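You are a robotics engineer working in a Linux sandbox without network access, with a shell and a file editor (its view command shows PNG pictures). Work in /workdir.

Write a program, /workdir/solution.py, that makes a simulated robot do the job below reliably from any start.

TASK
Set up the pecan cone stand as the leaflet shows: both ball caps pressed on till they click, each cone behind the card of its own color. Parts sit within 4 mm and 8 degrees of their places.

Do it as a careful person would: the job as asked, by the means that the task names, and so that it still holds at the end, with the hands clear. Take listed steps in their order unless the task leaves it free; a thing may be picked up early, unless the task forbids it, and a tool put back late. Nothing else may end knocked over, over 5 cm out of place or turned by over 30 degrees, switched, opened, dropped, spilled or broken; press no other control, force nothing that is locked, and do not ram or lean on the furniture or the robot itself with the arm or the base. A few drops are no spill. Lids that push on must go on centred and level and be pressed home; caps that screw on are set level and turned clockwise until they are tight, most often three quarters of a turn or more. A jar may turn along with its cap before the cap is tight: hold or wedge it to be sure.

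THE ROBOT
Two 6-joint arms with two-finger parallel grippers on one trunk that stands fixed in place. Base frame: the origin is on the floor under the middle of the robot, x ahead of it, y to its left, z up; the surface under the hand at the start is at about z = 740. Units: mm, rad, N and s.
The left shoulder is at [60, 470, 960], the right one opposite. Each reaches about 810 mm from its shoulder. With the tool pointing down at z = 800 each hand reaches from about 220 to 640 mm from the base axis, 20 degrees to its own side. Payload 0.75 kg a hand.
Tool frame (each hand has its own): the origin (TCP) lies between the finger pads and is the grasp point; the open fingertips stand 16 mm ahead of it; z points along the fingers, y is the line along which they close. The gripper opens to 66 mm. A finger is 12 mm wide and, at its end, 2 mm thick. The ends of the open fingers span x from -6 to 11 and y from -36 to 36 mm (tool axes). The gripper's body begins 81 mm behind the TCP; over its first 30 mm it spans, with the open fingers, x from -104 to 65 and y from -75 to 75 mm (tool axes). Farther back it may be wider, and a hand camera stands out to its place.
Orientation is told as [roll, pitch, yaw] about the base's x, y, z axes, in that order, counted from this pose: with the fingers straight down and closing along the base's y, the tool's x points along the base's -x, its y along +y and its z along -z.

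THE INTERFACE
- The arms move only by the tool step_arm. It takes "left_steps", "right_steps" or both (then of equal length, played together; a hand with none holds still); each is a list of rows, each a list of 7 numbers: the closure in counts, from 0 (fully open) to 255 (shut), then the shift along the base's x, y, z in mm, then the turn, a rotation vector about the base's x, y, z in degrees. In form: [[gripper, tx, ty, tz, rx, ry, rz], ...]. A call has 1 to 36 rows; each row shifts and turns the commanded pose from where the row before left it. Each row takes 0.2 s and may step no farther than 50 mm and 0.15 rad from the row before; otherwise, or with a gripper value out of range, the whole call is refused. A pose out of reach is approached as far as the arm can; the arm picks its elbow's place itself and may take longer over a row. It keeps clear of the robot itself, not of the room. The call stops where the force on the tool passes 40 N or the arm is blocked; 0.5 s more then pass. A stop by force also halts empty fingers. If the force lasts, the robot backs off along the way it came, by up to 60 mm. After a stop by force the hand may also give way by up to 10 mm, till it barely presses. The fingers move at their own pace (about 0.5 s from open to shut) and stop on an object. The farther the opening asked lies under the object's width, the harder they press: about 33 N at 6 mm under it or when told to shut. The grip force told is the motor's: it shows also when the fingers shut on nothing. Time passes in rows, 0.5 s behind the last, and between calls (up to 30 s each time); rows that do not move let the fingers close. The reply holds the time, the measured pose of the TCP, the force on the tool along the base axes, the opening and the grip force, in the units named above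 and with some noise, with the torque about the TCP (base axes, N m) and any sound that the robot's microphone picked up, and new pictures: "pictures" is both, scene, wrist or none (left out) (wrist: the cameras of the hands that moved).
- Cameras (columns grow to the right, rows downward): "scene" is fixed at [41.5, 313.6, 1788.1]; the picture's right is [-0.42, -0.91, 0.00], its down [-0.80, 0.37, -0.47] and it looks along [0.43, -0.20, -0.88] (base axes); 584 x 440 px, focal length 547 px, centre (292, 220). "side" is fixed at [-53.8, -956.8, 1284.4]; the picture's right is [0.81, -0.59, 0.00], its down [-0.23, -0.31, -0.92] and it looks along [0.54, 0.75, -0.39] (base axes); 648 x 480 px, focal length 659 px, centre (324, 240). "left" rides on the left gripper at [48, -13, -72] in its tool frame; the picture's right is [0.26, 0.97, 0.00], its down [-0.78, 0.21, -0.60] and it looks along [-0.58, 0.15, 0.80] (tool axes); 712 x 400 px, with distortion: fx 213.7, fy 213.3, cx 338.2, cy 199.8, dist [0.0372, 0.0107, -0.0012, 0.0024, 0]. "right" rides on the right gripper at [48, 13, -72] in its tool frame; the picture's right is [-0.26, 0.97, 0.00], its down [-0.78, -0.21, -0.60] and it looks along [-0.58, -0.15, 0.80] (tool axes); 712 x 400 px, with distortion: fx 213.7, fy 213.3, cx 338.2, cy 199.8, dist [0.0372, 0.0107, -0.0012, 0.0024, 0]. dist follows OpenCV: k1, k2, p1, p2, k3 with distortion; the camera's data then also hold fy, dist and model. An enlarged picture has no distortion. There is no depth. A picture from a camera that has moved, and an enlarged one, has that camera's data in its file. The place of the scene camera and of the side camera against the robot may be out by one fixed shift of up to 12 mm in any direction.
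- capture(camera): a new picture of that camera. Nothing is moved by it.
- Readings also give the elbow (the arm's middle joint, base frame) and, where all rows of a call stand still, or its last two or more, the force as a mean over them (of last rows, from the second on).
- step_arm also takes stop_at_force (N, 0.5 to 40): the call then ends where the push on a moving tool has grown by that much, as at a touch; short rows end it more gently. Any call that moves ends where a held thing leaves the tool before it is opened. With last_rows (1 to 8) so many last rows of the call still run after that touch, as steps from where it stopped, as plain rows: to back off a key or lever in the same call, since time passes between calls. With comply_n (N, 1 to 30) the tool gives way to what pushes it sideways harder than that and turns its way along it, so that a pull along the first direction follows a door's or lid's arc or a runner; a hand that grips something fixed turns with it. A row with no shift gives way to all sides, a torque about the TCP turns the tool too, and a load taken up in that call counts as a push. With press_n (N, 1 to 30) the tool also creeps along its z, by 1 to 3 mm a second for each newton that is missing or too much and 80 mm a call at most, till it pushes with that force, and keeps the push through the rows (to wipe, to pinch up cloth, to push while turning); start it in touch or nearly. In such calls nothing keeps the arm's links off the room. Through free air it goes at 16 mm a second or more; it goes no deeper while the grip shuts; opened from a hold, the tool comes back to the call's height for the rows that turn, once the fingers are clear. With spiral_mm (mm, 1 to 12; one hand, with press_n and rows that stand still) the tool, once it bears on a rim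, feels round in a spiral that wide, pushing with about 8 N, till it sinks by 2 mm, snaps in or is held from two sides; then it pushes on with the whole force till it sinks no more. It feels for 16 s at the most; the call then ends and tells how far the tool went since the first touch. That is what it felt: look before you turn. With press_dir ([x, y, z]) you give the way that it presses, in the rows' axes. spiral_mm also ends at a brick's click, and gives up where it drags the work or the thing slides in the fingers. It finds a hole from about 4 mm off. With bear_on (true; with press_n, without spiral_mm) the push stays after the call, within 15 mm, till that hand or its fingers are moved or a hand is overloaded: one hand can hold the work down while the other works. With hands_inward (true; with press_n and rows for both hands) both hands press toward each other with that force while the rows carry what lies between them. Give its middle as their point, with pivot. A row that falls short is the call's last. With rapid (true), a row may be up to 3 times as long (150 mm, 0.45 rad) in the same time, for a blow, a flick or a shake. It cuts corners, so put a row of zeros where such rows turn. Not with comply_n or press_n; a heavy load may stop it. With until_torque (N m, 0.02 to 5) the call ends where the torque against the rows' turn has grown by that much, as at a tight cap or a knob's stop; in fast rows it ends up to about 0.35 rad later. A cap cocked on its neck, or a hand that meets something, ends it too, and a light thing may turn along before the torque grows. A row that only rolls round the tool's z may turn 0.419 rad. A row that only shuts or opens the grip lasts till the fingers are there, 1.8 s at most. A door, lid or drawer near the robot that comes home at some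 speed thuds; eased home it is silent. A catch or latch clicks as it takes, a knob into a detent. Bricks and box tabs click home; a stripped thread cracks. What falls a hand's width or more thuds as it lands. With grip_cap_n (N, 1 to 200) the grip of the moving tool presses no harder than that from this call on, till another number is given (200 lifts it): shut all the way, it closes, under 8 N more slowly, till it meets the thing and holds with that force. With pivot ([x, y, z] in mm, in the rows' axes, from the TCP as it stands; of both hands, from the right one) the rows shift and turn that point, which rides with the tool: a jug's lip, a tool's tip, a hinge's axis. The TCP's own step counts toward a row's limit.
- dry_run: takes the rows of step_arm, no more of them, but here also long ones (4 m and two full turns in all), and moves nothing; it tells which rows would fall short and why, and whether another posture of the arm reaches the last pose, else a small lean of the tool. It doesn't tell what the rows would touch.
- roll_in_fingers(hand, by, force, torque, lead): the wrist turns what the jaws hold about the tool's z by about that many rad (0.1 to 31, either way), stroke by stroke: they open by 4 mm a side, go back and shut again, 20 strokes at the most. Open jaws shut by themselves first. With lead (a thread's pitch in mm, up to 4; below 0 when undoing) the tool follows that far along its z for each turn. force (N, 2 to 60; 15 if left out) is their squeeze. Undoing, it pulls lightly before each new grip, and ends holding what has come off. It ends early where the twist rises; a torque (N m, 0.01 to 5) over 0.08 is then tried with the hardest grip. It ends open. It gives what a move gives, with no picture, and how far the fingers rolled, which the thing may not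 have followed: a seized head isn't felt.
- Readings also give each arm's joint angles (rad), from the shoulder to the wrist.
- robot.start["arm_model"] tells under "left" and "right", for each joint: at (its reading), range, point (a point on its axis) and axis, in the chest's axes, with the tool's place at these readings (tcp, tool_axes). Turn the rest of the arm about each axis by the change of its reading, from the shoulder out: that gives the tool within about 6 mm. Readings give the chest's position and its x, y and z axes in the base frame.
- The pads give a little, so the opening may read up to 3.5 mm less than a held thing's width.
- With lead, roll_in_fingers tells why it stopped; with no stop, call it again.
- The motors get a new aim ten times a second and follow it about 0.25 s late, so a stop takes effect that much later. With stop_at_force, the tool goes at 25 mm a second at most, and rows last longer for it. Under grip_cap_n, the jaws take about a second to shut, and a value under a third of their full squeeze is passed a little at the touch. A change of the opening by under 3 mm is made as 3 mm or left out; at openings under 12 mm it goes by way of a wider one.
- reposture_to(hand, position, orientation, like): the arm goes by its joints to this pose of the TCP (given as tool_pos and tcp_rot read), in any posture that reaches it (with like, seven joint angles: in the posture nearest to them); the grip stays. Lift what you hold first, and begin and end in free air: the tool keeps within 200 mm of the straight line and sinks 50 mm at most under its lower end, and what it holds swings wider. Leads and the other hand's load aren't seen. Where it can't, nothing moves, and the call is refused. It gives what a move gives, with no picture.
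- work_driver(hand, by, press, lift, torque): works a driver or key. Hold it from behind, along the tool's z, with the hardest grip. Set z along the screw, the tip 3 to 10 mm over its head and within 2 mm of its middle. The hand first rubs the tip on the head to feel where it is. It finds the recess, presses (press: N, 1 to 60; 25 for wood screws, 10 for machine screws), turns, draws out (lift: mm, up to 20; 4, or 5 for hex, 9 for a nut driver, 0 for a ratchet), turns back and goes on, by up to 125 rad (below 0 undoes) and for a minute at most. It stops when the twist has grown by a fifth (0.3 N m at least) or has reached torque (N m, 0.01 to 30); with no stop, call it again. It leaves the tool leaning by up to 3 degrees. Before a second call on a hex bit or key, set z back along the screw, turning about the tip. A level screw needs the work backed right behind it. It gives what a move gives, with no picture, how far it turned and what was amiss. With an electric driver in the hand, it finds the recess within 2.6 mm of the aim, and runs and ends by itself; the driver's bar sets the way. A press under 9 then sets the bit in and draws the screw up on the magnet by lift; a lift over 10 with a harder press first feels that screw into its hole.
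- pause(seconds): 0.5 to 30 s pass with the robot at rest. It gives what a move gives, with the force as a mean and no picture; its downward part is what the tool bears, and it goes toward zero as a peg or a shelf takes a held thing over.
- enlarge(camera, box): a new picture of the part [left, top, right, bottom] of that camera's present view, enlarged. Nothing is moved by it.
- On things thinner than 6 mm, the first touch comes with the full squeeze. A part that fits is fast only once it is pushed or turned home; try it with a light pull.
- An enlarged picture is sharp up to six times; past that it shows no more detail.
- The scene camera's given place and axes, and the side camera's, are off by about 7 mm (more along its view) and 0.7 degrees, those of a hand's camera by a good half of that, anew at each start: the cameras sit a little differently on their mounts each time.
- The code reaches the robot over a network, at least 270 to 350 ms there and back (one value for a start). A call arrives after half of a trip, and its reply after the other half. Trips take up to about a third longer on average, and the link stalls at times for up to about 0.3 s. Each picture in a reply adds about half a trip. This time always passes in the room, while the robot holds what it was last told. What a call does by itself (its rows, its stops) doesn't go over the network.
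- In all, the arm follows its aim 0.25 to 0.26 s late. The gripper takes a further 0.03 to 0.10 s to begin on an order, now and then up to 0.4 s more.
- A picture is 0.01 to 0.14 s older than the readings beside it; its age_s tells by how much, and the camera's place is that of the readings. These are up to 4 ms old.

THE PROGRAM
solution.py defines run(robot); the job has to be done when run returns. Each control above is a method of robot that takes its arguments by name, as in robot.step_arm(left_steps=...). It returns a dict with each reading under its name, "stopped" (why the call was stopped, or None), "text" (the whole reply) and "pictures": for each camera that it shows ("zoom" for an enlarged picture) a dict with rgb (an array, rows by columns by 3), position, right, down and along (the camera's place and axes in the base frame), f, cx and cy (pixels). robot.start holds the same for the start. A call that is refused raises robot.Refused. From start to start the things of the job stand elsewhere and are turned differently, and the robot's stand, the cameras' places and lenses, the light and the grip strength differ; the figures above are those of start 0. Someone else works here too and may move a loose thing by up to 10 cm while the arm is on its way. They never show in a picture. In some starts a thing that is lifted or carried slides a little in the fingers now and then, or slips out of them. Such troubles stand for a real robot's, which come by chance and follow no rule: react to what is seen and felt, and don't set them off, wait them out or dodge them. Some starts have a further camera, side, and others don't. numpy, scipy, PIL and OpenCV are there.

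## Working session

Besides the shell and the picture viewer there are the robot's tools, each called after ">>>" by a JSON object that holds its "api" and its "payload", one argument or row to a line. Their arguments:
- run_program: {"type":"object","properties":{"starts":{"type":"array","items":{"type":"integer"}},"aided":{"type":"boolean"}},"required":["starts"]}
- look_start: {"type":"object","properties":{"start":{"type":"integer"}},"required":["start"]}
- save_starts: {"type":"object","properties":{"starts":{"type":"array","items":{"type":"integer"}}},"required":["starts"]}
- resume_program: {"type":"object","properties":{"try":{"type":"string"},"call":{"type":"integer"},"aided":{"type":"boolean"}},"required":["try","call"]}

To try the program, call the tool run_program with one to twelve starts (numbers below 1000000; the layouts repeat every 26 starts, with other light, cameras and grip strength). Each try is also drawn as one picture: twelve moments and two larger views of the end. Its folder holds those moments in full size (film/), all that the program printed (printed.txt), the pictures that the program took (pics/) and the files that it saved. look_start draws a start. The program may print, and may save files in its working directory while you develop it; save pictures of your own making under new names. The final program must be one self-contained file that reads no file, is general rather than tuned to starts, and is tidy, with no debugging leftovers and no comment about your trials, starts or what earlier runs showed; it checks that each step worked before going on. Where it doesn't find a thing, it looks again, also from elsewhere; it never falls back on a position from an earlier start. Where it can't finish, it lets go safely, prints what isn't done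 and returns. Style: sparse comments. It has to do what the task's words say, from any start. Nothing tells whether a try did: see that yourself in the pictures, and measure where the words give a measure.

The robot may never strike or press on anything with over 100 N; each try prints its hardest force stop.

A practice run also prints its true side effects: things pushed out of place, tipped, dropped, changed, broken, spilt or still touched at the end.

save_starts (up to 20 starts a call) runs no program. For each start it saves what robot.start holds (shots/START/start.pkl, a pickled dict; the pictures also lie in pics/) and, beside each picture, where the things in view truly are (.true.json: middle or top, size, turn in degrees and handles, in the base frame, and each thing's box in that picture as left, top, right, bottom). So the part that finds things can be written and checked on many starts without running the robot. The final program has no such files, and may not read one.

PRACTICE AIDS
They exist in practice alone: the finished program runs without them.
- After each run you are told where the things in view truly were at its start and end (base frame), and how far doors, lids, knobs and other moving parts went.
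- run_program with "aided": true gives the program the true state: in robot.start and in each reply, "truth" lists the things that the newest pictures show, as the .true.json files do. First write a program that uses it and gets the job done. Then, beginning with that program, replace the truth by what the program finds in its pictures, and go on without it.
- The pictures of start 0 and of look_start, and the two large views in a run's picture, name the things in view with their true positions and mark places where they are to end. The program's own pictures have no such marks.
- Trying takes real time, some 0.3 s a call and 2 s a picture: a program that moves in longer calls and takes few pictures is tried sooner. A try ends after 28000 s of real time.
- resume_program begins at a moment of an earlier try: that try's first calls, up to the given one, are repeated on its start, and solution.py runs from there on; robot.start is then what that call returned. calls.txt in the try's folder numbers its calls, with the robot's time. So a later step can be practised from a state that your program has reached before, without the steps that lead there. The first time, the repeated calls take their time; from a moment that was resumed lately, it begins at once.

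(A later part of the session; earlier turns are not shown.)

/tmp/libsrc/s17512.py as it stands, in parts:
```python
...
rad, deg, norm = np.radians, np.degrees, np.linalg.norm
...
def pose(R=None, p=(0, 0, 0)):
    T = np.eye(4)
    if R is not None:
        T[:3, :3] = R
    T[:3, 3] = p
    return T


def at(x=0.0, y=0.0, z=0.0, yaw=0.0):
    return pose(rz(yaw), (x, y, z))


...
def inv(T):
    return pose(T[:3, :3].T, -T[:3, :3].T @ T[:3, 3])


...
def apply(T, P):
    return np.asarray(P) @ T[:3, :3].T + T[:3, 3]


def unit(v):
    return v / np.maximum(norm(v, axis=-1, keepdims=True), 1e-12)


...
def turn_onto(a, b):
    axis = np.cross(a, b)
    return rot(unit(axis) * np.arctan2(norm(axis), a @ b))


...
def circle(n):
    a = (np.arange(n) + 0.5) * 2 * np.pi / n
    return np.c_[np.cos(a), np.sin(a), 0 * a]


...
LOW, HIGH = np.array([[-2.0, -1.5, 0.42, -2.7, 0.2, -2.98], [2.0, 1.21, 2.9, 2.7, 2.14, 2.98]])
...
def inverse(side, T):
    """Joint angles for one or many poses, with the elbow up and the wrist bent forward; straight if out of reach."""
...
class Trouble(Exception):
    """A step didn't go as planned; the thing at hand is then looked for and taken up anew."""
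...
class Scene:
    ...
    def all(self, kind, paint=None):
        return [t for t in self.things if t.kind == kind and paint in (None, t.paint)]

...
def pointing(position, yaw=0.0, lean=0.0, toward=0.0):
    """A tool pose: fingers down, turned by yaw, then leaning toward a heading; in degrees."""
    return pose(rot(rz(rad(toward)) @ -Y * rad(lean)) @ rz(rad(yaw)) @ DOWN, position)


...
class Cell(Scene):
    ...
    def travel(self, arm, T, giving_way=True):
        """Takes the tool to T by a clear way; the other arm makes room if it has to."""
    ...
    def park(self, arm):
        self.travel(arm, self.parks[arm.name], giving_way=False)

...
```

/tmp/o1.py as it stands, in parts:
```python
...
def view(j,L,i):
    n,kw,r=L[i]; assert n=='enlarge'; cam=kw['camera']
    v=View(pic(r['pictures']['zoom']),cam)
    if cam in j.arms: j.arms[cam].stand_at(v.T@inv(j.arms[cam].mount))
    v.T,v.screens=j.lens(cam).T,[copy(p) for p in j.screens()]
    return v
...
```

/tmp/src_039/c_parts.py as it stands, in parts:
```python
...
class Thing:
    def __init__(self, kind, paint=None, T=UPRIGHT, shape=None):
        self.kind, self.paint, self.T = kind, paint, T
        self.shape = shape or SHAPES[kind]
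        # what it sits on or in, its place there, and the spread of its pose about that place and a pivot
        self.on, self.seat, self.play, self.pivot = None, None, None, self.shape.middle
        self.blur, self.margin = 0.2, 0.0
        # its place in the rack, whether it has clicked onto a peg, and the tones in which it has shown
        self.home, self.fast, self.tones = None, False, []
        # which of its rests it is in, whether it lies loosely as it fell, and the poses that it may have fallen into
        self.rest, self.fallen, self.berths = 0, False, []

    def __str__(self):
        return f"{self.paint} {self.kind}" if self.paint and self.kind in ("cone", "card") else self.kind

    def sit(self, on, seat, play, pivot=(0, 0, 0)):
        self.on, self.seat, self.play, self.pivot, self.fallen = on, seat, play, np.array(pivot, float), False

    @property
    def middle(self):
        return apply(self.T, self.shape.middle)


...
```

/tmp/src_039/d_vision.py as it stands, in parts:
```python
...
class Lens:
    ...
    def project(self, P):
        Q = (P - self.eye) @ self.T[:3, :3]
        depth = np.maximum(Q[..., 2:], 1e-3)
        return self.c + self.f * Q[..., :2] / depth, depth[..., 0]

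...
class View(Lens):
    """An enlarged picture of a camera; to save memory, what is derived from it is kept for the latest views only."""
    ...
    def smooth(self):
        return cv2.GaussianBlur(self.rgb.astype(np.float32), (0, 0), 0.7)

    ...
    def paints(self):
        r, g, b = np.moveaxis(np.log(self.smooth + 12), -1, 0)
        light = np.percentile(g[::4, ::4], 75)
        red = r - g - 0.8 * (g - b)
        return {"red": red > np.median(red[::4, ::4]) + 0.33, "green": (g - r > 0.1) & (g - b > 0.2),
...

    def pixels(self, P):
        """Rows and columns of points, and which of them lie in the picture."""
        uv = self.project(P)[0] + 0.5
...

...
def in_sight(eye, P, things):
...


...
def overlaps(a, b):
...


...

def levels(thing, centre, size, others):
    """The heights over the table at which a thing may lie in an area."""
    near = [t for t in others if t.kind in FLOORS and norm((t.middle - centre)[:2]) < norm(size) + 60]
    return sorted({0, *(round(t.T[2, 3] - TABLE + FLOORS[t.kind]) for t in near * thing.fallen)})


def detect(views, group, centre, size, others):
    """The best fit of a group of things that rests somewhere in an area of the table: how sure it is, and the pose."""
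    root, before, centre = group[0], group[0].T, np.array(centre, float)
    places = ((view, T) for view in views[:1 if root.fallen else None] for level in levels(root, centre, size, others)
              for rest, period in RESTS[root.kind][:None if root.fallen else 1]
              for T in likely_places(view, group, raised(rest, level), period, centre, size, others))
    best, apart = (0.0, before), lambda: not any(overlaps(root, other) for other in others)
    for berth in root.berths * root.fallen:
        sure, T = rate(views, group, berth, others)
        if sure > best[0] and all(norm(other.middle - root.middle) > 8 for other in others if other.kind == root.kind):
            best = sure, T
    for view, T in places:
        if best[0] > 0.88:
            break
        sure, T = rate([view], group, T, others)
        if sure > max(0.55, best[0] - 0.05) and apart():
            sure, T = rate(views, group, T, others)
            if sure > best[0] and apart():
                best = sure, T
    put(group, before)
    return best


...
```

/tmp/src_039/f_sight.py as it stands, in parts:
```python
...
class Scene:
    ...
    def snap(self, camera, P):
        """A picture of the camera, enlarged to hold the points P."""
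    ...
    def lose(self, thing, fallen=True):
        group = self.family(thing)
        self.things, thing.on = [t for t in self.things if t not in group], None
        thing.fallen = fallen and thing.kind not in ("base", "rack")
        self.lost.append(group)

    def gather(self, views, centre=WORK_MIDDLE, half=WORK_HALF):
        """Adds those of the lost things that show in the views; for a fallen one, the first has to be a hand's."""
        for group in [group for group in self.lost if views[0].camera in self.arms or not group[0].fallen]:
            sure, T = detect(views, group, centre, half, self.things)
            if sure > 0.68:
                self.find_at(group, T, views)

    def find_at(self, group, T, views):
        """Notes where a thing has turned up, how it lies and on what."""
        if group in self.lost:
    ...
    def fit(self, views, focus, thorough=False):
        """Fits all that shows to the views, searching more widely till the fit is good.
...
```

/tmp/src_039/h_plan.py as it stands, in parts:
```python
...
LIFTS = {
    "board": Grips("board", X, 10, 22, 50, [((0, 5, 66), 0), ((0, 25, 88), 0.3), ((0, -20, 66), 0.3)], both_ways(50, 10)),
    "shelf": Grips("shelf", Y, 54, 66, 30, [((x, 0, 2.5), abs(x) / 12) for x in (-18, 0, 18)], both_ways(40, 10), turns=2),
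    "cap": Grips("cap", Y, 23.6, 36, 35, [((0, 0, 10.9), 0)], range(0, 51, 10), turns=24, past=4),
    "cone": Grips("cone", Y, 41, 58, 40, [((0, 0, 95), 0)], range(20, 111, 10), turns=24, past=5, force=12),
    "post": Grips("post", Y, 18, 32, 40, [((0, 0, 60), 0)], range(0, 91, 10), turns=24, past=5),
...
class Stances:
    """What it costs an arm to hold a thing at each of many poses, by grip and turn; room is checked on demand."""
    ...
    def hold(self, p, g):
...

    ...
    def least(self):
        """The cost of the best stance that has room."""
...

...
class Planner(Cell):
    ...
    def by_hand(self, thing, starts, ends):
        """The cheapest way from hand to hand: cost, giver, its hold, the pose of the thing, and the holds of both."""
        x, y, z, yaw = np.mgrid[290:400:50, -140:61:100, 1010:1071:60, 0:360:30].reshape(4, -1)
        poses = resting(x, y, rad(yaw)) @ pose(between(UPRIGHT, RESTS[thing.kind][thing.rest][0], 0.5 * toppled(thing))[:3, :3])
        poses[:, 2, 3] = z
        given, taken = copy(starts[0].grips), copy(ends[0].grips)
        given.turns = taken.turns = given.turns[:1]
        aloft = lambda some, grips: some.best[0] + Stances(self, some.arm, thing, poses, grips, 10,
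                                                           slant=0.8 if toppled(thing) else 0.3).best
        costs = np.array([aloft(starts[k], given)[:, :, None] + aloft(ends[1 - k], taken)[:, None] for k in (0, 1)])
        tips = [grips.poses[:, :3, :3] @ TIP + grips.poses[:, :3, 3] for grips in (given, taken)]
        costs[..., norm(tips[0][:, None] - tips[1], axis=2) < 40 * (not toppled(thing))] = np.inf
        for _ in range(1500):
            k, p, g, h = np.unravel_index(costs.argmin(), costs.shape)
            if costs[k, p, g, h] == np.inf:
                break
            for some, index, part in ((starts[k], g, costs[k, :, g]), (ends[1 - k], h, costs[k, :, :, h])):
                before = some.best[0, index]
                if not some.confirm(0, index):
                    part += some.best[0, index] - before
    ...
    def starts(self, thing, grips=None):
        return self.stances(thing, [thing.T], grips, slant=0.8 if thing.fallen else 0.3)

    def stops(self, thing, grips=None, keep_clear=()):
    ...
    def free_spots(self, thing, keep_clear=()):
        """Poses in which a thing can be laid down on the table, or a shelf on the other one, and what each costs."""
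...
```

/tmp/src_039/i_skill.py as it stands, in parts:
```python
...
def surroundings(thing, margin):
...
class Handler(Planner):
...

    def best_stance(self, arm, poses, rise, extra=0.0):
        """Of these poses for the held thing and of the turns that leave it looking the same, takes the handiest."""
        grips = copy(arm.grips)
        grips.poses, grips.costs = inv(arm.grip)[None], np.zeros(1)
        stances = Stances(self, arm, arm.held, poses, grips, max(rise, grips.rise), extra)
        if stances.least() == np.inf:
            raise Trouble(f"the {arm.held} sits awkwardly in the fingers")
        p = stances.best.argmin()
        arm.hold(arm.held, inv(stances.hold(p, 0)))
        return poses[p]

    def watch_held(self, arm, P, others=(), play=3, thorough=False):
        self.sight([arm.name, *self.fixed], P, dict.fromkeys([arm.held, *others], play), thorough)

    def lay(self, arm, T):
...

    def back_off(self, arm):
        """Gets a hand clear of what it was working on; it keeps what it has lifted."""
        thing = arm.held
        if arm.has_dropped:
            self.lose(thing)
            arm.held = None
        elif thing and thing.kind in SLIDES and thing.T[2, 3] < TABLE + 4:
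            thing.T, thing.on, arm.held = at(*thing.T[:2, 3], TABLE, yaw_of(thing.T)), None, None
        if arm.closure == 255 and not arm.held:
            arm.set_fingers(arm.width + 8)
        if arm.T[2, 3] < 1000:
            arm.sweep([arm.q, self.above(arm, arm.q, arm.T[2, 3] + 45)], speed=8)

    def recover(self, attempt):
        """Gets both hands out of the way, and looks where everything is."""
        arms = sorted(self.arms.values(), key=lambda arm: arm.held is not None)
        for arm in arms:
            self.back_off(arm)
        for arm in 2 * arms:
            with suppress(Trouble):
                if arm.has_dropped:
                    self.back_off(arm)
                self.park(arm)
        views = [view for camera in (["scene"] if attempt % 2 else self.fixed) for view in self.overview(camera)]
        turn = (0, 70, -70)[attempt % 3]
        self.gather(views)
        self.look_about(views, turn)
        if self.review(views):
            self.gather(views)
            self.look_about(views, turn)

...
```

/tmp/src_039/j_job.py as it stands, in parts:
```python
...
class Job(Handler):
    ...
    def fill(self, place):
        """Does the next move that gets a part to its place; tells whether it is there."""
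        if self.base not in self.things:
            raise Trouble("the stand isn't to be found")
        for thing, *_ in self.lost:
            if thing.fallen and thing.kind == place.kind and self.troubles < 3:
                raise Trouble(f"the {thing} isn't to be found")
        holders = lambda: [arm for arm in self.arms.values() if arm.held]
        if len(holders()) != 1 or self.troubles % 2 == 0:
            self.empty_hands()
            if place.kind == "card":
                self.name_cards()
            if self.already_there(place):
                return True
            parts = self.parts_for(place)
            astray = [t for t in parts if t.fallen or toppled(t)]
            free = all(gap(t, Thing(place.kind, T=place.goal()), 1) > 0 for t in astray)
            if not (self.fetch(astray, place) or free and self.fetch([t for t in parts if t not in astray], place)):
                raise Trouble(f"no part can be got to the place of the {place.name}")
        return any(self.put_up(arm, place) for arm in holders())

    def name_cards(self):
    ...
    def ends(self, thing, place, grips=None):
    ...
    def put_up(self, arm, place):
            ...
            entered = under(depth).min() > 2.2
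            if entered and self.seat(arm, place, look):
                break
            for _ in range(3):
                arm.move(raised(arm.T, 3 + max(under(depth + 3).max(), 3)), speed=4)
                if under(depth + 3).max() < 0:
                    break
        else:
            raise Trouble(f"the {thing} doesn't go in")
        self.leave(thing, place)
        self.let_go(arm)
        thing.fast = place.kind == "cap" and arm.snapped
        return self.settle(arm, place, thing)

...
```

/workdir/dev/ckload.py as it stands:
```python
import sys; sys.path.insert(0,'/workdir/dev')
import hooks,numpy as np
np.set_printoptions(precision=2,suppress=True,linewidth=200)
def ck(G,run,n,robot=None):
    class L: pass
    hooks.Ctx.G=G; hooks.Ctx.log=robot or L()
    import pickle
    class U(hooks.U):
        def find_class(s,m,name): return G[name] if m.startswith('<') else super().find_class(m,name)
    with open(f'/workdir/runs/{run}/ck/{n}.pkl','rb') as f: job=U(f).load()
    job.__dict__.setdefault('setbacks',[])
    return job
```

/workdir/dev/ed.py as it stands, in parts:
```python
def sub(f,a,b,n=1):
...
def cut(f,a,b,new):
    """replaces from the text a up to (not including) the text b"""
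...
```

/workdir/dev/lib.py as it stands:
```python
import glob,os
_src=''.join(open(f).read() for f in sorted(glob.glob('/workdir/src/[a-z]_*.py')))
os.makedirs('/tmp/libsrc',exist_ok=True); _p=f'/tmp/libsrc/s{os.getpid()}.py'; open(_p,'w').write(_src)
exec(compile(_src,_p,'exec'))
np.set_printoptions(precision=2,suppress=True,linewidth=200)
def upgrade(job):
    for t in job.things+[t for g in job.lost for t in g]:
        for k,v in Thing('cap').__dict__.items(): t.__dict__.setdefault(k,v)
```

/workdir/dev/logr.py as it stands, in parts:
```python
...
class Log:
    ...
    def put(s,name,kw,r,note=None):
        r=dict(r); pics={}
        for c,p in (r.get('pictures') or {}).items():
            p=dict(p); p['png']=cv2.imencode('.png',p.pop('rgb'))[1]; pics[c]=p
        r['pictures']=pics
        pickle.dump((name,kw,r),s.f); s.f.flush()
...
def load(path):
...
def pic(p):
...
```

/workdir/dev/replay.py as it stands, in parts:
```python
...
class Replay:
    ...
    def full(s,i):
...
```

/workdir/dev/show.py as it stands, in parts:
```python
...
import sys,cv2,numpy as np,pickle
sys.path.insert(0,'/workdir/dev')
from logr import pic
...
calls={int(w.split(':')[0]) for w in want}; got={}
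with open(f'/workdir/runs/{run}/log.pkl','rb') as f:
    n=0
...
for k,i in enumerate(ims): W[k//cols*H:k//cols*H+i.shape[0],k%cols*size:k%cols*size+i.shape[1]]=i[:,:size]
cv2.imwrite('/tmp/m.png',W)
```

```bash
cd /workdir; cat dev/ed.py; cat > /tmp/e7.py <<'E'
import sys; sys.path.insert(0,'/workdir/dev')
from ed import *
sub('c_parts.py','''        self.rest, self.fallen, self.berths = 0, False, []
''','''        self.rest, self.fallen, self.berths = 0, False, []
        # for a cap that may have rolled: the way its hole faces, or zero while that is unknown
        self.facing = None
''')
sub('c_parts.py','''    @property
    def middle(self):
        return apply(self.T, self.shape.middle)
''','''    def upset(self):
        self.facing = np.zeros(3) if self.kind == "cap" else None

    @property
    def middle(self):
        return apply(self.T, self.shape.middle)
''')
sub('d_vision.py','''def levels(thing,''','''def hole_of(view, cap):
    """How much darker than the flat round it the hole of a cap shows in a view, and the way it faces."""
    x, y = np.mgrid[-0.9:0.91:0.03, -0.9:0.91:0.03].reshape(2, -1)
    ways = np.c_[x, y, np.sqrt(abs(1 - x * x - y * y))][np.hypot(x, y) < 0.9] @ turn_onto(Z, unit(view.eye - cap.middle)).T
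    frames = np.array([turn_onto(Z, way) for way in ways])
    P = cap.middle + np.vstack([radius * circle(10) + 10.7 * Z for radius in (2.6, 5.7)]) @ frames.transpose(0, 2, 1)
    v, u, shown = view.pixels(P)
    shown &= in_sight(view.eye, P.reshape(-1, 3), view.screens).reshape(shown.shape)
    inner, outer = np.split(np.log(view.smooth[v, u, 0] + 8), 2, axis=1)
    contrast = (0.5 * (np.sort(outer)[:, 1] + outer.mean(1)) - 0.5 * (np.sort(inner)[:, -2] + inner.mean(1))) * (shown.mean(1) > 0.8)
    return contrast.max(), ways[contrast.argmax()]


def levels(thing,''')
E
python3 /tmp/e7.py; grep -n "def circle" -A4 src/*.py; cat > /tmp/h.py <<'E'
from lib import *
import pickle,sys
from logr import pic
def calls(run,want):
    with open(f'/workdir/runs/{run}/log.pkl','rb') as f:
        n=0
        while n<=max(want):
            name,kw,r=pickle.load(f)
            if n in want and r['pictures']: yield n,kw,r
            n+=1
ims=[]
for run,want in (('039_start154',[322,332,333,336,374,391,392,393,395,396,412,413]),('039_start155',[350,362,363,364,366,367,382,383]),('039_start158',[428,440,441,442,444,445,446]),('039_start157',[370,380,381,382,383,384,385])):
    for n,kw,r in calls(run,want):
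        v=View(pic(r['pictures']['zoom']),kw['camera'])
        k,lab,st,cen=cv2.connectedComponentsWithStats(cv2.morphologyEx(v.paints['red'].astype(np.uint8),cv2.MORPH_CLOSE,np.ones((5,5))))
        for i in range(1,k):
            w,h,a=st[i,2:5]
            if a<700 or abs(np.log(w/h))>.35 or a<.55*w*h: continue
            pts=cv2.convexHull(np.argwhere(lab==i)[:,::-1].astype(np.float32))[:,0]
            rays=unit(np.c_[pts-v.c,np.full(len(pts),v.f)]@v.T[:3,:3].T)
            d=np.linalg.lstsq(rays,np.ones(len(rays)),rcond=None)[0]; ang=np.arccos(1/norm(d))
            cap=Thing('cap'); cap.T=pose(p=v.eye+unit(d)*11.9/np.sin(ang)-cap.shape.middle)
            c,way=hole_of(v,cap); print(run[-3:],n,kw['camera'],cap.middle.round(0),round(c,2),way,round(deg(np.arccos(-way[2]))))
            im=v.rgb[...,::-1].copy(); uv=v.project(cap.middle+10.7*way)[0]; cv2.circle(im,tuple(uv.round().astype(int)),2,(0,255,0),-1)
            x,y=cen[i].astype(int); s=int(max(w,h)*.7); im=cv2.resize(im[max(y-s,0):y+s,max(x-s,0):x+s],(150,150)); cv2.putText(im,f'{run[-3:]} {n} {c:.2f}',(2,12),0,.45,(255,255,0),1); ims.append(im)
while len(ims)%9: ims.append(ims[0]*0)
cv2.imwrite('/tmp/m.png',np.vstack([np.hstack(ims[i:i+9]) for i in range(0,len(ims),9)]))
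E
export OMP_NUM_THREADS=1 PYTHONPATH=$PYTHONPATH:/workdir/dev; python3 /tmp/h.py
```

```text
def sub(f,a,b,n=1):
    p=f if f.startswith('/') else '/workdir/src/'+f; s=open(p).read(); assert s.count(a)>=1,(f,a)
    if n==1: assert s.count(a)==1,(f,a,s.count(a))
    open(p,'w').write(s.replace(a,b))
def cut(f,a,b,new):
    """replaces from the text a up to (not including) the text b"""
    p=f if f.startswith('/') else '/workdir/src/'+f; s=open(p).read(); assert s.count(a)==1,(f,a,s.count(a)); i=s.index(a); j=s.index(b,i+1) if b else len(s)
    open(p,'w').write(s[:i]+new+s[j:])
src/b_shape.py:5:def circle(n):
src/b_shape.py-6-    a = (np.arange(n) + 0.5) * 2 * np.pi / n
src/b_shape.py-7-    return np.c_[np.cos(a), np.sin(a), 0 * a]
src/b_shape.py-8-
src/b_shape.py-9-
154 332 right [238.  66. 885.] 0.6 [0.79 0.56 0.24] 104
154 333 scene [235.  53. 889.] -0.04 [0.8  0.21 0.56] 124
154 336 right [236.  65. 871.] 0.54 [0.79 0.53 0.3 ] 108
154 374 right [ 258. -280.  752.] 1.17 [-0.25 -0.13  0.96] 164
154 391 right [452. -14. 890.] 0.68 [0.22 0.25 0.94] 160
154 392 scene [441. -19. 885.] 0.31 [0.23 0.2  0.95] 163
154 395 right [451. -15. 875.] 0.74 [0.18 0.29 0.94] 160
154 396 scene [437. -14. 864.] 0.33 [0.31 0.23 0.92] 157
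154 412 right [450. -16. 875.] 0.61 [0.22 0.45 0.86] 150
154 413 scene [437. -18. 867.] 0.05 [ 0.92 -0.31  0.23] 104
155 350 right [ 360. -115.  746.] 0.9 [-0.07 -0.06  1.  ] 175
155 362 right [487. -60. 881.] 0.66 [-0.17 -0.03  0.99] 170
155 364 side [997. 802. 636.] 0.04 [-0.68 -0.72 -0.11] 84
155 366 right [487. -58. 866.] 0.68 [-0.13  0.    0.99] 173
155 382 right [483. -61. 869.] 0.59 [0.19 0.22 0.96] 163
158 428 right [295. -63. 752.] 0.82 [ 0.18 -0.58  0.8 ] 143
158 440 right [506. -56. 885.] 0.64 [-0.46 -0.39  0.8 ] 143
158 444 right [504. -56. 865.] 0.66 [-0.5  -0.32  0.81] 144
158 446 side [589. 354. 745.] 0.21 [-0.41 -0.07  0.91] 155
157 370 right [307.  32. 766.] 0.03 [-0.29  0.43  0.85] 149
157 384 right [278.  85. 883.] 0.09 [-0.9   0.36  0.24] 104
```

View /tmp/m.png

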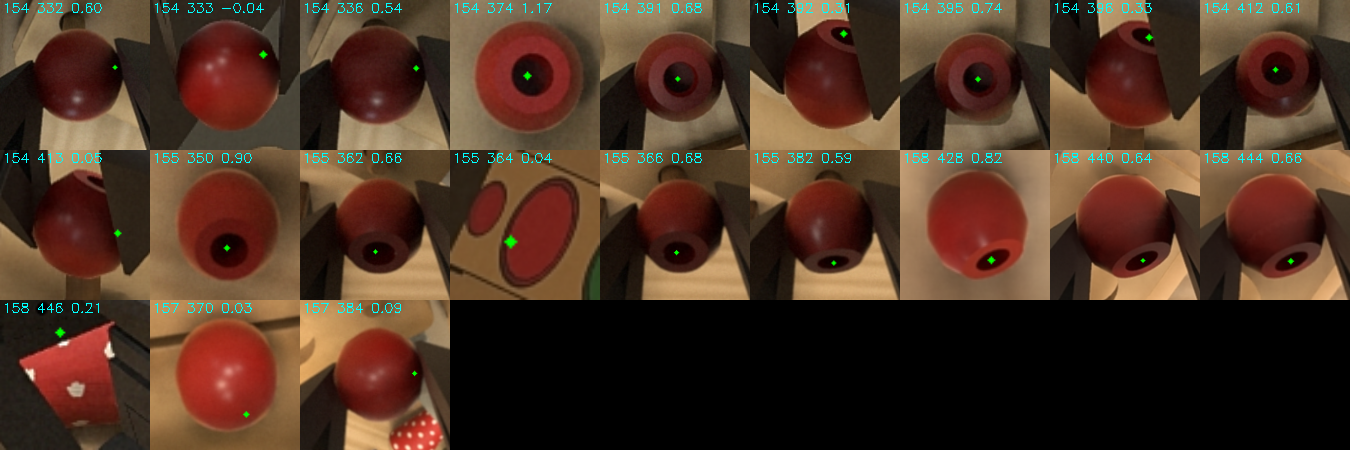

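```bash
cd /workdir; cat > /tmp/e8.py <<'E'
import sys; sys.path.insert(0,'/workdir/dev')
from ed import *
cut('d_vision.py','def hole_of(view, cap):','def levels(thing,','''def hole_of(view, cap):
    """How much darker than the flat round it the hole of a cap shows in a view, and the way it faces."""
    leans = np.c_[np.mgrid[-1.1:1.1:0.04, -1.1:1.1:0.04].reshape(2, -1).T, np.zeros(55 * 55)]
    frames = turn_onto(Z, unit(view.eye - cap.middle)) @ Rotation.from_rotvec(leans[norm(leans, axis=1) < 1.1]).as_matrix()
    rings = np.vstack([radius * circle(10) + 10.7 * Z for radius in (2.6, 5.7)])
    v, u, shown = view.pixels(cap.middle + rings @ frames.transpose(0, 2, 1))
    red, green, _ = np.moveaxis(np.log(view.smooth[v, u] + 8), -1, 0)
    inner, outer = np.sort(red[:, :10]), np.sort(red[:, 10:])
    contrast = (outer[:, 1] + outer.mean(1) - inner[:, -2] - inner.mean(1)) / 2
    contrast *= shown.all(1) & ((red - green)[:, 10:] > 0.4).all(1)
    return contrast.max(), frames[contrast.argmax(), :, 2]


''')
E
python3 /tmp/e8.py; export OMP_NUM_THREADS=1 PYTHONPATH=$PYTHONPATH:/workdir/dev; python3 /tmp/h.py; cat /tmp/rep166.txt
```

```text
154 332 right [238.  66. 885.] -0.0 [-0.22  0.98  0.  ] 90
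154 333 scene [235.  53. 889.] -0.0 [0.11 0.18 0.98] 168
154 336 right [236.  65. 871.] -0.0 [-0.22  0.98 -0.01] 89
154 374 right [ 258. -280.  752.] 1.14 [-0.24 -0.08  0.97] 165
154 391 right [452. -14. 890.] 0.67 [0.21 0.27 0.94] 160
154 392 scene [441. -19. 885.] 0.02 [ 0.13 -0.92 -0.38] 68
154 395 right [451. -15. 875.] 0.75 [0.16 0.28 0.95] 161
154 396 scene [437. -14. 864.] -0.0 [-0.02  0.2   0.98] 168
154 412 right [450. -16. 875.] 0.61 [0.25 0.45 0.86] 149
154 413 scene [437. -18. 867.] -0.0 [-0.02  0.2   0.98] 168
155 350 right [ 360. -115.  746.] 0.92 [-0.09 -0.05  0.99] 174
155 362 right [487. -60. 881.] 0.57 [-0.16  0.04  0.99] 170
155 364 side [997. 802. 636.] -0.0 [-0.66  0.03  0.75] 139
155 366 right [487. -58. 866.] 0.65 [-0.12  0.04  0.99] 173
155 382 right [483. -61. 869.] 0.0 [-0.48  0.84  0.27] 106
158 428 right [295. -63. 752.] 0.84 [ 0.22 -0.58  0.78] 142
158 440 right [506. -56. 885.] 0.15 [-0.34 -0.23  0.91] 155
158 444 right [504. -56. 865.] 0.19 [-0.42 -0.29  0.86] 149
158 446 side [589. 354. 745.] -0.0 [-0.43 -0.01  0.9 ] 154
157 370 right [307.  32. 766.] 0.02 [-0.31  0.44  0.84] 148
157 384 right [278.  85. 883.] -0.0 [-0.6   0.47  0.64] 130
```

```bash
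cd /workdir; cat > /tmp/e8.py <<'E'
import sys; sys.path.insert(0,'/workdir/dev')
from ed import *
cut('d_vision.py','    rings = np.vstack([radius','def levels(thing,','''    rings = np.vstack([radius * circle(10) + 10.7 * Z for radius in (2.6, 5.4)])
    v, u, shown = view.pixels(cap.middle + rings @ frames.transpose(0, 2, 1))
    red, green, _ = np.moveaxis(np.log(view.smooth[v, u] + 8), -1, 0)
    inner = np.sort(red[:, :10])
    outer = np.sort(np.where(red - green > 0.35, red, inner[:, 4:5])[:, 10:])
    contrast = (outer[:, 2] + outer.mean(1) - inner[:, -2] - inner.mean(1)) / 2 * shown.all(1)
    return contrast.max(), frames[contrast.argmax(), :, 2]


''')
E
python3 /tmp/e8.py; export OMP_NUM_THREADS=1 PYTHONPATH=$PYTHONPATH:/workdir/dev; python3 /tmp/h.py
```

```text
154 332 right [238.  66. 885.] 0.24 [0.77 0.49 0.4 ] 114
154 333 scene [235.  53. 889.] -0.02 [ 0.71 -0.61 -0.36] 69
154 336 right [236.  65. 871.] 0.22 [0.77 0.49 0.4 ] 113
154 374 right [ 258. -280.  752.] 1.13 [-0.28 -0.03  0.96] 164
154 391 right [452. -14. 890.] 0.67 [0.21 0.27 0.94] 160
154 392 scene [441. -19. 885.] 0.23 [0.33 0.1  0.94] 160
154 395 right [451. -15. 875.] 0.77 [0.16 0.28 0.95] 161
154 396 scene [437. -14. 864.] 0.21 [0.22 0.17 0.96] 164
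154 412 right [450. -16. 875.] 0.63 [0.21 0.49 0.85] 148
154 413 scene [437. -18. 867.] 0.09 [0.32 0.11 0.94] 160
155 350 right [ 360. -115.  746.] 0.91 [-0.09 -0.05  0.99] 174
155 362 right [487. -60. 881.] 0.63 [-0.12 -0.    0.99] 173
155 364 side [997. 802. 636.] 0.07 [-0.59 -0.72 -0.37] 68
155 366 right [487. -58. 866.] 0.64 [-0.12 -0.    0.99] 173
155 382 right [483. -61. 869.] 0.11 [0.17 0.07 0.98] 170
158 428 right [295. -63. 752.] 0.87 [ 0.22 -0.58  0.78] 142
158 440 right [506. -56. 885.] 0.48 [-0.49 -0.32  0.81] 144
158 444 right [504. -56. 865.] 0.66 [-0.46 -0.39  0.8 ] 143
158 446 side [589. 354. 745.] 0.29 [ 0.04 -0.37  0.93] 158
157 370 right [307.  32. 766.] 0.03 [-0.28  0.43  0.86] 149
157 384 right [278.  85. 883.] 0.04 [-0.86  0.39  0.34] 110
```

```bash
cd /workdir; export OMP_NUM_THREADS=1 PYTHONPATH=$PYTHONPATH:/workdir/dev; cat > /tmp/h2.py <<'E'
from lib import *
import pickle,glob
eyes=np.array([pickle.load(open(f,'rb'))['pictures']['scene']['position'] for f in glob.glob('shots/*/start.pkl')]); print(eyes.min(0),eyes.max(0),eyes.std(0))
for side in (1,-1):
  for eye in (eyes.min(0),eyes.max(0),eyes.mean(0)):
    best=[]
    for x,y,z in product((380,450),(-300,-200,-100,0,100,200,300),(960,1020)):
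      for toward,lean in product(range(0,360,20),(100,115,130,145)):
        T=pointing((x,y,z),toward,lean,toward); q=inverse(side,T)
        if (q[:5]>LOW[:5]+.2).all() and (q[:5]<HIGH[:5]-.2).all():
            best.append((round(deg(np.arccos(T[:3,2]@unit(eye-T[:3,3])))),x,y,z,toward,lean,q.round(1)))
    best.sort(key=lambda b:b[0]); print(side,eye.round(0)); [print('  ',b) for b in best[:3]]
E
python3 /tmp/h2.py
```

```text
[ -291.6 -1056.5  1362.5] [ 806.   542.7 2176. ] [314.66 334.48 214.02]
1 [ -292. -1056.  1362.]
   (72, 450, -300, 960, 300, 100, array([ 0.9,  0.7,  1.7, -1.4,  1.9,  2.4]))
   (85, 380, -200, 960, 320, 100, array([ 1.2,  0.7,  1.7, -1.5,  1.9,  2.4]))
   (85, 380, -200, 1020, 320, 100, array([ 1.2,  0.5,  1.8, -1.5,  1.9,  2.3]))
1 [ 806.  543. 2176.]
   (22, 450, -100, 960, 80, 130, array([ 0.5,  0.9,  1.7,  2.5,  1.9, -2.7]))
   (26, 380, -300, 1020, 60, 115, array([ 0.1,  0.3,  2.6,  2.2,  1.9, -2.9]))
   (27, 450, -300, 1020, 60, 115, array([ 0. ,  0.4,  2.3,  2.3,  1.8, -2.8]))
1 [ 375. -598. 1651.]
   (53, 450, -100, 1020, 340, 130, array([ 1. ,  0.9,  1.4, -2.2,  1.9,  2.3]))
   (56, 450, -300, 1020, 320, 115, array([ 0.9,  0.6,  2. , -1.8,  1.9,  2.5]))
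   (59, 380, -300, 1020, 340, 115, array([ 1. ,  0.4,  2.4, -1.9,  1.9,  2.8]))
-1 [ -292. -1056.  1362.]
   (3, 450, 200, 1020, 240, 100, array([ 0.2,  0.7,  1.4,  1.6,  1.9, -2.1]))
   (4, 380, 100, 1020, 240, 100, array([ 0.4,  0.6,  1.6,  1.7,  1.7, -2.2]))
   (4, 380, 200, 1020, 240, 100, array([ 0.2,  0.5,  1.8,  1.5,  1.9, -2.3]))
-1 [ 806.  543. 2176.]
   (30, 450, 100, 1020, 20, 130, array([ 1. ,  0.9,  1.4, -2.2,  1.9,  2.3]))
   (37, 380, 0, 1020, 0, 130, array([ 1.2,  0.9,  1.4, -2.3,  1.8,  2.3]))
   (38, 450, 100, 960, 0, 130, array([ 1. ,  1. ,  1.6, -2.4,  1.9,  2.6]))
-1 [ 375. -598. 1651.]
   (4, 450, 100, 1020, 260, 130, array([ 0.5,  0.9,  1.5,  2.3,  1.9, -2.4]))
   (7, 450, 0, 1020, 260, 130, array([ 0.7,  1. ,  1.2,  2.4,  1.7, -2.3]))
   (10, 380, 0, 1020, 260, 130, array([ 0.7,  0.9,  1.5,  2.4,  1.8, -2.5]))
```

```bash
cd /workdir; export OMP_NUM_THREADS=1 PYTHONPATH=$PYTHONPATH:/workdir/dev; cat > /tmp/h3.py <<'E'
from lib import *
from ckload import ck
job=ck(globals(),'039_start154',370); upgrade(job)
h,v=job.arms['right'],job.arms['left']; print(v.mount.round(2))
out=[]
marg=lambda q:min((q-LOW)[:5].min(),(HIGH-q)[:5].min())
for x,y,z in product((400,440),(-150,-100,-50,0),(980,1020)):
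  M=np.array([x,y,z],float)
  for t,l in product(range(60,150,15),(50,60,70,80,90)):
    T=pointing(M,t,l,t); T[:3,3]-=12*T[:3,2]; q=inverse(1,T)
    if marg(q)<.3: continue
    for t2,l2 in product(range(-120,-20,15),(30,45,60,70)):
        V=pointing((0,0,0),t2,l2,t2); V[:3,3]=M-apply(V@v.mount,170*Z); q2=inverse(-1,V)
        ang=deg(np.arccos(T[:3,2]@unit(apply(V,v.mount[:3,3])-M)))
        if marg(q2)>.3 and abs(q2[5])<2.5 and 35<ang<50: out.append((round(min(marg(q),marg(q2)),2),round(ang),x,y,z,t,l,t2,l2,q.round(1),V[:3,3].round(0),q2.round(1)))
out.sort(key=lambda o:-o[0]); [print(o) for o in out[:14]]
E
python3 /tmp/h3.py; cat /tmp/rep166.txt
```

```text
[[  0.26  -0.78  -0.58  47.73]
 [  0.97   0.21   0.15 -12.48]
 [ -0.    -0.6    0.8  -70.96]
 [  0.     0.     0.     1.  ]]
(np.float64(0.81), 42, 400, -50, 1020, 90, 80, -75, 30, array([ 0.6,  0.3,  1.8,  1.7,  1. , -2.2]), array([ 367.,   20., 1051.]), array([ 0.9,  0.3,  1.3,  0.2,  1.1, -0.5]))
(np.float64(0.8), 35, 400, -50, 980, 90, 80, -90, 30, array([ 0.6,  0.4,  1.9,  1.8,  1. , -2.3]), array([ 386.,   26., 1011.]), array([ 0.8,  0.4,  1.2,  0.4,  1.1, -0.9]))
(np.float64(0.79), 45, 400, -50, 1020, 105, 70, -75, 30, array([ 0.5,  0.4,  1.6,  1.3,  1.2, -1.9]), array([ 367.,   20., 1051.]), array([ 0.9,  0.3,  1.3,  0.2,  1.1, -0.5]))
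(np.float64(0.79), 50, 440, -50, 1020, 90, 50, -90, 45, array([ 0.6,  0.4,  1.4,  0.9,  1. , -1.3]), array([ 426.,   32., 1031.]), array([ 0.7,  0.4,  1.3,  0.7,  1. , -1.1]))
(np.float64(0.76), 42, 400, -50, 980, 90, 80, -75, 30, array([ 0.6,  0.4,  1.9,  1.8,  1. , -2.3]), array([ 367.,   20., 1011.]), array([ 0.9,  0.3,  1.4,  0.2,  1. , -0.5]))
(np.float64(0.75), 45, 400, -50, 1020, 90, 90, -60, 30, array([ 0.5,  0.4,  1.9,  1.9,  1.2, -2.4]), array([ 350.,    9., 1051.]), array([ 1. ,  0.3,  1.3,  0. ,  1. , -0.1]))
(np.float64(0.75), 35, 400, -50, 1020, 105, 80, -75, 30, array([ 0.5,  0.5,  1.6,  1.5,  1.3, -2. ]), array([ 367.,   20., 1051.]), array([ 0.9,  0.3,  1.3,  0.2,  1.1, -0.5]))
(np.float64(0.75), 42, 400, -50, 1020, 105, 80, -60, 30, array([ 0.5,  0.5,  1.6,  1.5,  1.3, -2. ]), array([ 350.,    9., 1051.]), array([ 1. ,  0.3,  1.3,  0. ,  1. , -0.1]))
(np.float64(0.74), 45, 400, -100, 980, 90, 90, -60, 30, array([ 0.4,  0.4,  2. ,  1.9,  1.3, -2.5]), array([ 350.,  -41., 1011.]), array([ 1.1,  0.5,  1.2, -0. ,  1. ,  0. ]))
(np.float64(0.74), 42, 400, -100, 980, 105, 80, -60, 30, array([ 0.4,  0.5,  1.8,  1.5,  1.4, -2.2]), array([ 350.,  -41., 1011.]), array([ 1.1,  0.5,  1.2, -0. ,  1. ,  0. ]))
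(np.float64(0.74), 44, 400, -50, 1020, 105, 60, -105, 45, array([ 0.6,  0.4,  1.5,  1.1,  1.2, -1.7]), array([ 408.,   33., 1031.]), array([ 0.7,  0.5,  1.2,  0.8,  1.2, -1.3]))
(np.float64(0.74), 36, 400, -50, 1020, 105, 70, -105, 45, array([ 0.5,  0.4,  1.6,  1.3,  1.2, -1.9]), array([ 408.,   33., 1031.]), array([ 0.7,  0.5,  1.2,  0.8,  1.2, -1.3]))
(np.float64(0.74), 40, 440, -50, 1020, 90, 60, -90, 45, array([ 0.6,  0.4,  1.5,  1.1,  0.9, -1.6]), array([ 426.,   32., 1031.]), array([ 0.7,  0.4,  1.3,  0.7,  1. , -1.1]))
(np.float64(0.73), 50, 400, -100, 1020, 90, 50, -90, 45, array([ 0.5,  0.2,  1.7,  0.9,  1. , -1.5]), array([ 386.,  -18., 1031.]), array([ 0.8,  0.4,  1.3,  0.6,  0.9, -1. ]))
```

```bash
cd /workdir; cat > /tmp/e9.py <<'E'
import sys; sys.path.insert(0,'/workdir/dev')
from ed import *
sub('h_plan.py','''        return self.stances(thing, [thing.T], grips, slant=0.8 if thing.fallen else 0.3)
''','''        starts = self.stances(thing, [thing.T], grips, slant=0.8 if thing.fallen else 0.3)
        for some in starts * (thing.facing is not None):
            # a cap that has rolled is best taken from as near its top as can be, with the pads beside its hole
            _, closing, approach = np.moveaxis(thing.facing @ (thing.T @ some.holds)[..., :3, :3], -1, 0)
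            some.cost += 3 * abs(closing) + 2 * np.arccos(np.clip(approach, -1, 1))
            some.best = some.cost.min(2)
        return starts
''')
sub('h_plan.py','''        costs = np.array([aloft(starts[k], given)[:, :, None] + aloft(ends[1 - k], taken)[:, None] for k in (0, 1)])
''','''        costs = np.array([aloft(starts[k], given)[:, :, None] + aloft(ends[1 - k], taken)[:, None] for k in (0, 1)])
        costs += (np.maximum(self.edge + 130 - x, 0) / 100)[:, None, None] ** 2
''')
cut('i_skill.py','    def best_stance(','    def watch_held','''    def held_stances(self, arm, poses, rise, extra):
        grips = copy(arm.grips)
        grips.poses, grips.costs = inv(arm.grip)[None], np.zeros(1)
        return Stances(self, arm, arm.held, poses, grips, max(rise, grips.rise), extra)

    def best_stance(self, arm, poses, rise, extra=0.0):
        """Of these poses for the held thing and of the turns that leave it looking the same, takes the handiest."""
        stances = self.held_stances(arm, poses, rise, extra)
        if stances.least() == np.inf:
            raise Trouble(f"the {arm.held} sits awkwardly in the fingers")
        p = stances.best.argmin()
        arm.hold(arm.held, inv(stances.hold(p, 0)))
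        return poses[p]

''')
sub('i_skill.py','''    def back_off(self, arm):''','''    def find_hole(self, arm):
        """The way that the hole of a held cap faces, in the tool's axes; the other hand looks at its far side."""
        other, s, cameras = self.other(arm), arm.side, [arm.name]
        shown = pointing((410, -62 * s, 1010), 95 * s, 75, 95 * s)
        for roll in (None, 0, 120, 240):
            if roll is not None:
                self.travel(arm, shown @ at(yaw=rad(roll * s)), giving_way=not roll)
                self.travel(other, pointing((375, 35 * s, 1045), -80 * s, 30, -80 * s), giving_way=False)
                cameras = list(self.arms)
            views = [self.snap(camera, surroundings(arm.held, 25)) for camera in cameras]
            self.fit(views, {arm.held: 3})
            contrast, way = max((hole_of(view, arm.held) for view in views), key=lambda hole: hole[0])
            if contrast > 0.35:
                return way @ arm.T[:3, :3]
        # a pad covers it
        return Y

    def right_cap(self, arm):
        """Lays down a cap that may have rolled, with its hole as far down as the arm can turn it."""
        cap, hole = arm.held, self.find_hole(arm)
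        self.park(self.other(arm))
        poses, extra = (some[:300:10] for some in self.free_spots(cap))
        for R in sorted(LIFTS["cap"].poses[:, :3, :3], key=lambda R: R[2] @ hole):
            arm.hold(cap, pose(R.T, apply(arm.grip, cap.shape.middle) - R.T @ cap.shape.middle))
            if self.held_stances(arm, poses, 0, extra).least() < np.inf:
                break
        self.lay(arm, self.best_stance(arm, poses, 0, extra))
        facing = arm.T[:3, :3] @ hole
        cap.facing = facing if facing[2] > -np.cos(rad(20)) else None

    def back_off(self, arm):''')
sub('i_skill.py','''        views = [view for camera in (["scene"]''','''        for thing in [t for t in self.things if t.fallen and not isinstance(t.on, Arm)] * (attempt in (2, 5)):
            self.lose(thing)
        views = [view for camera in (["scene"]''')
sub('f_sight.py','''        thing.fallen = fallen and thing.kind not in ("base", "rack")
''','''        thing.fallen = fallen and thing.kind not in ("base", "rack")
        if fallen:
            thing.upset()
''')
sub('f_sight.py','''                self.find_at(group, T, views)
                changed.append(thing)
''','''                self.find_at(group, T, views)
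                thing.upset()
                changed.append(thing)
''')
sub('j_job.py','''        return any(self.put_up(arm, place) for arm in holders())
''','''        for arm in holders():
            if arm.held.facing is not None:
                self.right_cap(arm)
        return any(self.put_up(arm, place) for arm in holders())
''')
sub('j_job.py','''            raise Trouble(f"the {thing} doesn't go in")''','''            thing.upset()
            raise Trouble(f"the {thing} doesn't go in")''')
sub('d_vision.py','''    best, apart = (0.0, before), lambda: not any(overlaps(root, other) for other in others)
''','''    # what falls may knock a cap away
    firm = [other for other in others if not (root.fallen and other.kind == "cap" != root.kind)]
    best, apart = (0.0, before), lambda: not any(overlaps(root, other) for other in firm)
''')
E
python3 /tmp/e9.py; cat dev/dry.py | head -90; cat /tmp/rep166.txt; ls runs/039_start166/fits | tail -3
```

```text
"""dry.py layouts.. : the whole job on the kinematic fake"""
import sys,time,traceback; sys.path.insert(0,'/workdir/dev')
from lib import *; from off import *; from viz import sheet
import fake
class Stuck(Exception): pass
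class Dry(Job):
    def look(s,cameras,P,focus,*a): s.pics+=len(cameras); return [1]*len(focus)
    def survey(s): return True
    def inspect(s): return True
    def snap(s,*a): s.pics+=1
    def fit(s,v,focus,*a): return [1]*len(focus)
    def review(s,*a): return []
    def look_about(s,*a): pass
    def name_cards(s):
        for c,p in zip(s.all('card'),('blue','red','green')): c.paint=p
    def recover(s,*a): raise Stuck()
    def shut_on(s,arm,thing,hold,grips):
        s.robot.stop[arm.name]=grips.width; super().shut_on(arm,thing,hold,grips)
    def note(s,m): s.log.append(m)
    def grasp(s,arm,thing,hold,grips,*a):
        s.note(f'{arm.name[0].upper()}:{thing.kind}{deg(np.arccos(-(thing.T@hold)[2,2])):.0f}'+(f'w{grips.width}' if grips is not LIFTS.get(thing.kind) else '')); super().grasp(arm,thing,hold,grips,*a)
    def lay(s,arm,T): s.note(f'lay({T[0,3]:.0f},{T[1,3]:.0f},{T[2,3]-TABLE:.0f})'); super().lay(arm,T)
    def hand_over(s,*a): s.note('hand'); super().hand_over(*a)
    def take(s,arm,thing,hold,grips,tip=UPRIGHT):
        if tip is not UPRIGHT: s.note(f'tip{deg(tilt_of(tip)):.0f} x{apply(hold,TIP)[0]:.0f} q{arm.solve(thing.T@tip@hold).round(2)}')
        super().take(arm,thing,hold,grips,tip)
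    def slide(s,thing,way):
        s.ims.append(top(s,f'{s.n} slide',[Thing(thing.kind,T=T) for T in way[1::2]])); r=super().slide(thing,way); s.note(f'slid({thing.T[0,3]:.0f},{thing.T[1,3]:.0f},{deg(yaw_of(thing.T)):.0f})'); return r
    def put_up(s,arm,place):
        r=super().put_up(arm,place); s.note(f'>{deg(np.arccos(-arm.T[2,2])):.0f}'); return r
    def route(s,arm,goal,apart):
        r=super().route(arm,goal,apart)
        if r is None and apart<5:
            load=arm.held and (arm.held.shape,arm.grip); others=s.obstacles(arm.held)+s.other(arm).bodies
            for nm,q in (('from',arm.q),('to',goal)):
                print(nm,arm.name,q.round(2),forward(arm.side,q)[:3,3].round(0),[(o.kind,o.middle.round(0),round(x,1)) for o in others for x in [s.room(arm,q,arm.width,[o],25,load)] if x<20])
        return r
def _push(s,*f): s.snapped=True
Arm.push=_push
_gw=grown_way
def grown_way(*a):
    t=time.time(); r=_gw(*a); c.note(f'[rrt {r and len(r)} {time.time()-t:.0f}s]'); return r
ims=[]
from ckload import ck
from fb import state
for n in sys.argv[1:]:
    t0=time.time()
    if ':' in n:
        run_,k,*only=n.split(':'); r=fake.Fake(globals(),0); c=state(globals(),run_,k)[0] if k[0] in 'rf' else ck(globals(),run_,k,r); c.__class__=Dry; upgrade(c); c.robot=r
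        for a in c.arms.values(): a.robot=r; a.__dict__.setdefault('grips',None)
        for a in c.arms.values(): r.aim[a.name]=a.aim; r.q[a.name]=a.q; r.put(a.name)
    else:
        c=scene(globals(),int(n.split('~')[0]),Dry); only=()
        if '~' in n:
            rng=np.random.default_rng(int(n.split('~')[1])*26+int(n.split('~')[0])); kind=rng.choice(['base','shelf','shelf','cap','cone','cone','sign','sign','base'])
            for _ in range(999):
                t=rng.choice(c.all(kind)); d=rng.uniform(50,100)*rz(rng.uniform(0,6.3))@X; T=twist(np.r_[d,0,0,rad(rng.uniform(-15,15))],t.middle)@t.T; pr=footprint(t,T[None])
                if floor_room(pr,c.obstacles(t)[:-1])[0]>6 and pr[...,0].min()>c.edge: t.T=T; break
            n+=f' {t} to {t.middle[:2].round(0)}'
    c.log=[]; c.ims=[]; c.n=n; c.pics=0
    try:
        if only:
            for p in c.places:
                if only[0] in p.name and not p.thing: c.persist(c.fill,p)
        else:
            for a in c.arms.values(): c.park(a)
            c.assemble()
        res='ok'
    except Trouble as e: res='TROUBLE '+str(e)
    except Stuck: res='STUCK'
    except Exception: res=traceback.format_exc()
    print(n,res,f'{time.time()-t0:.0f}s calls {c.robot.n} rows {c.robot.rows} pics {c.pics}\n  ',' '.join(c.log),flush=True); ims+=c.ims+[top(c,f'{n} end')]
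sheet(ims,'/tmp/dry.png',4)
r0354.pkl
r0392.pkl
r0398.pkl
```

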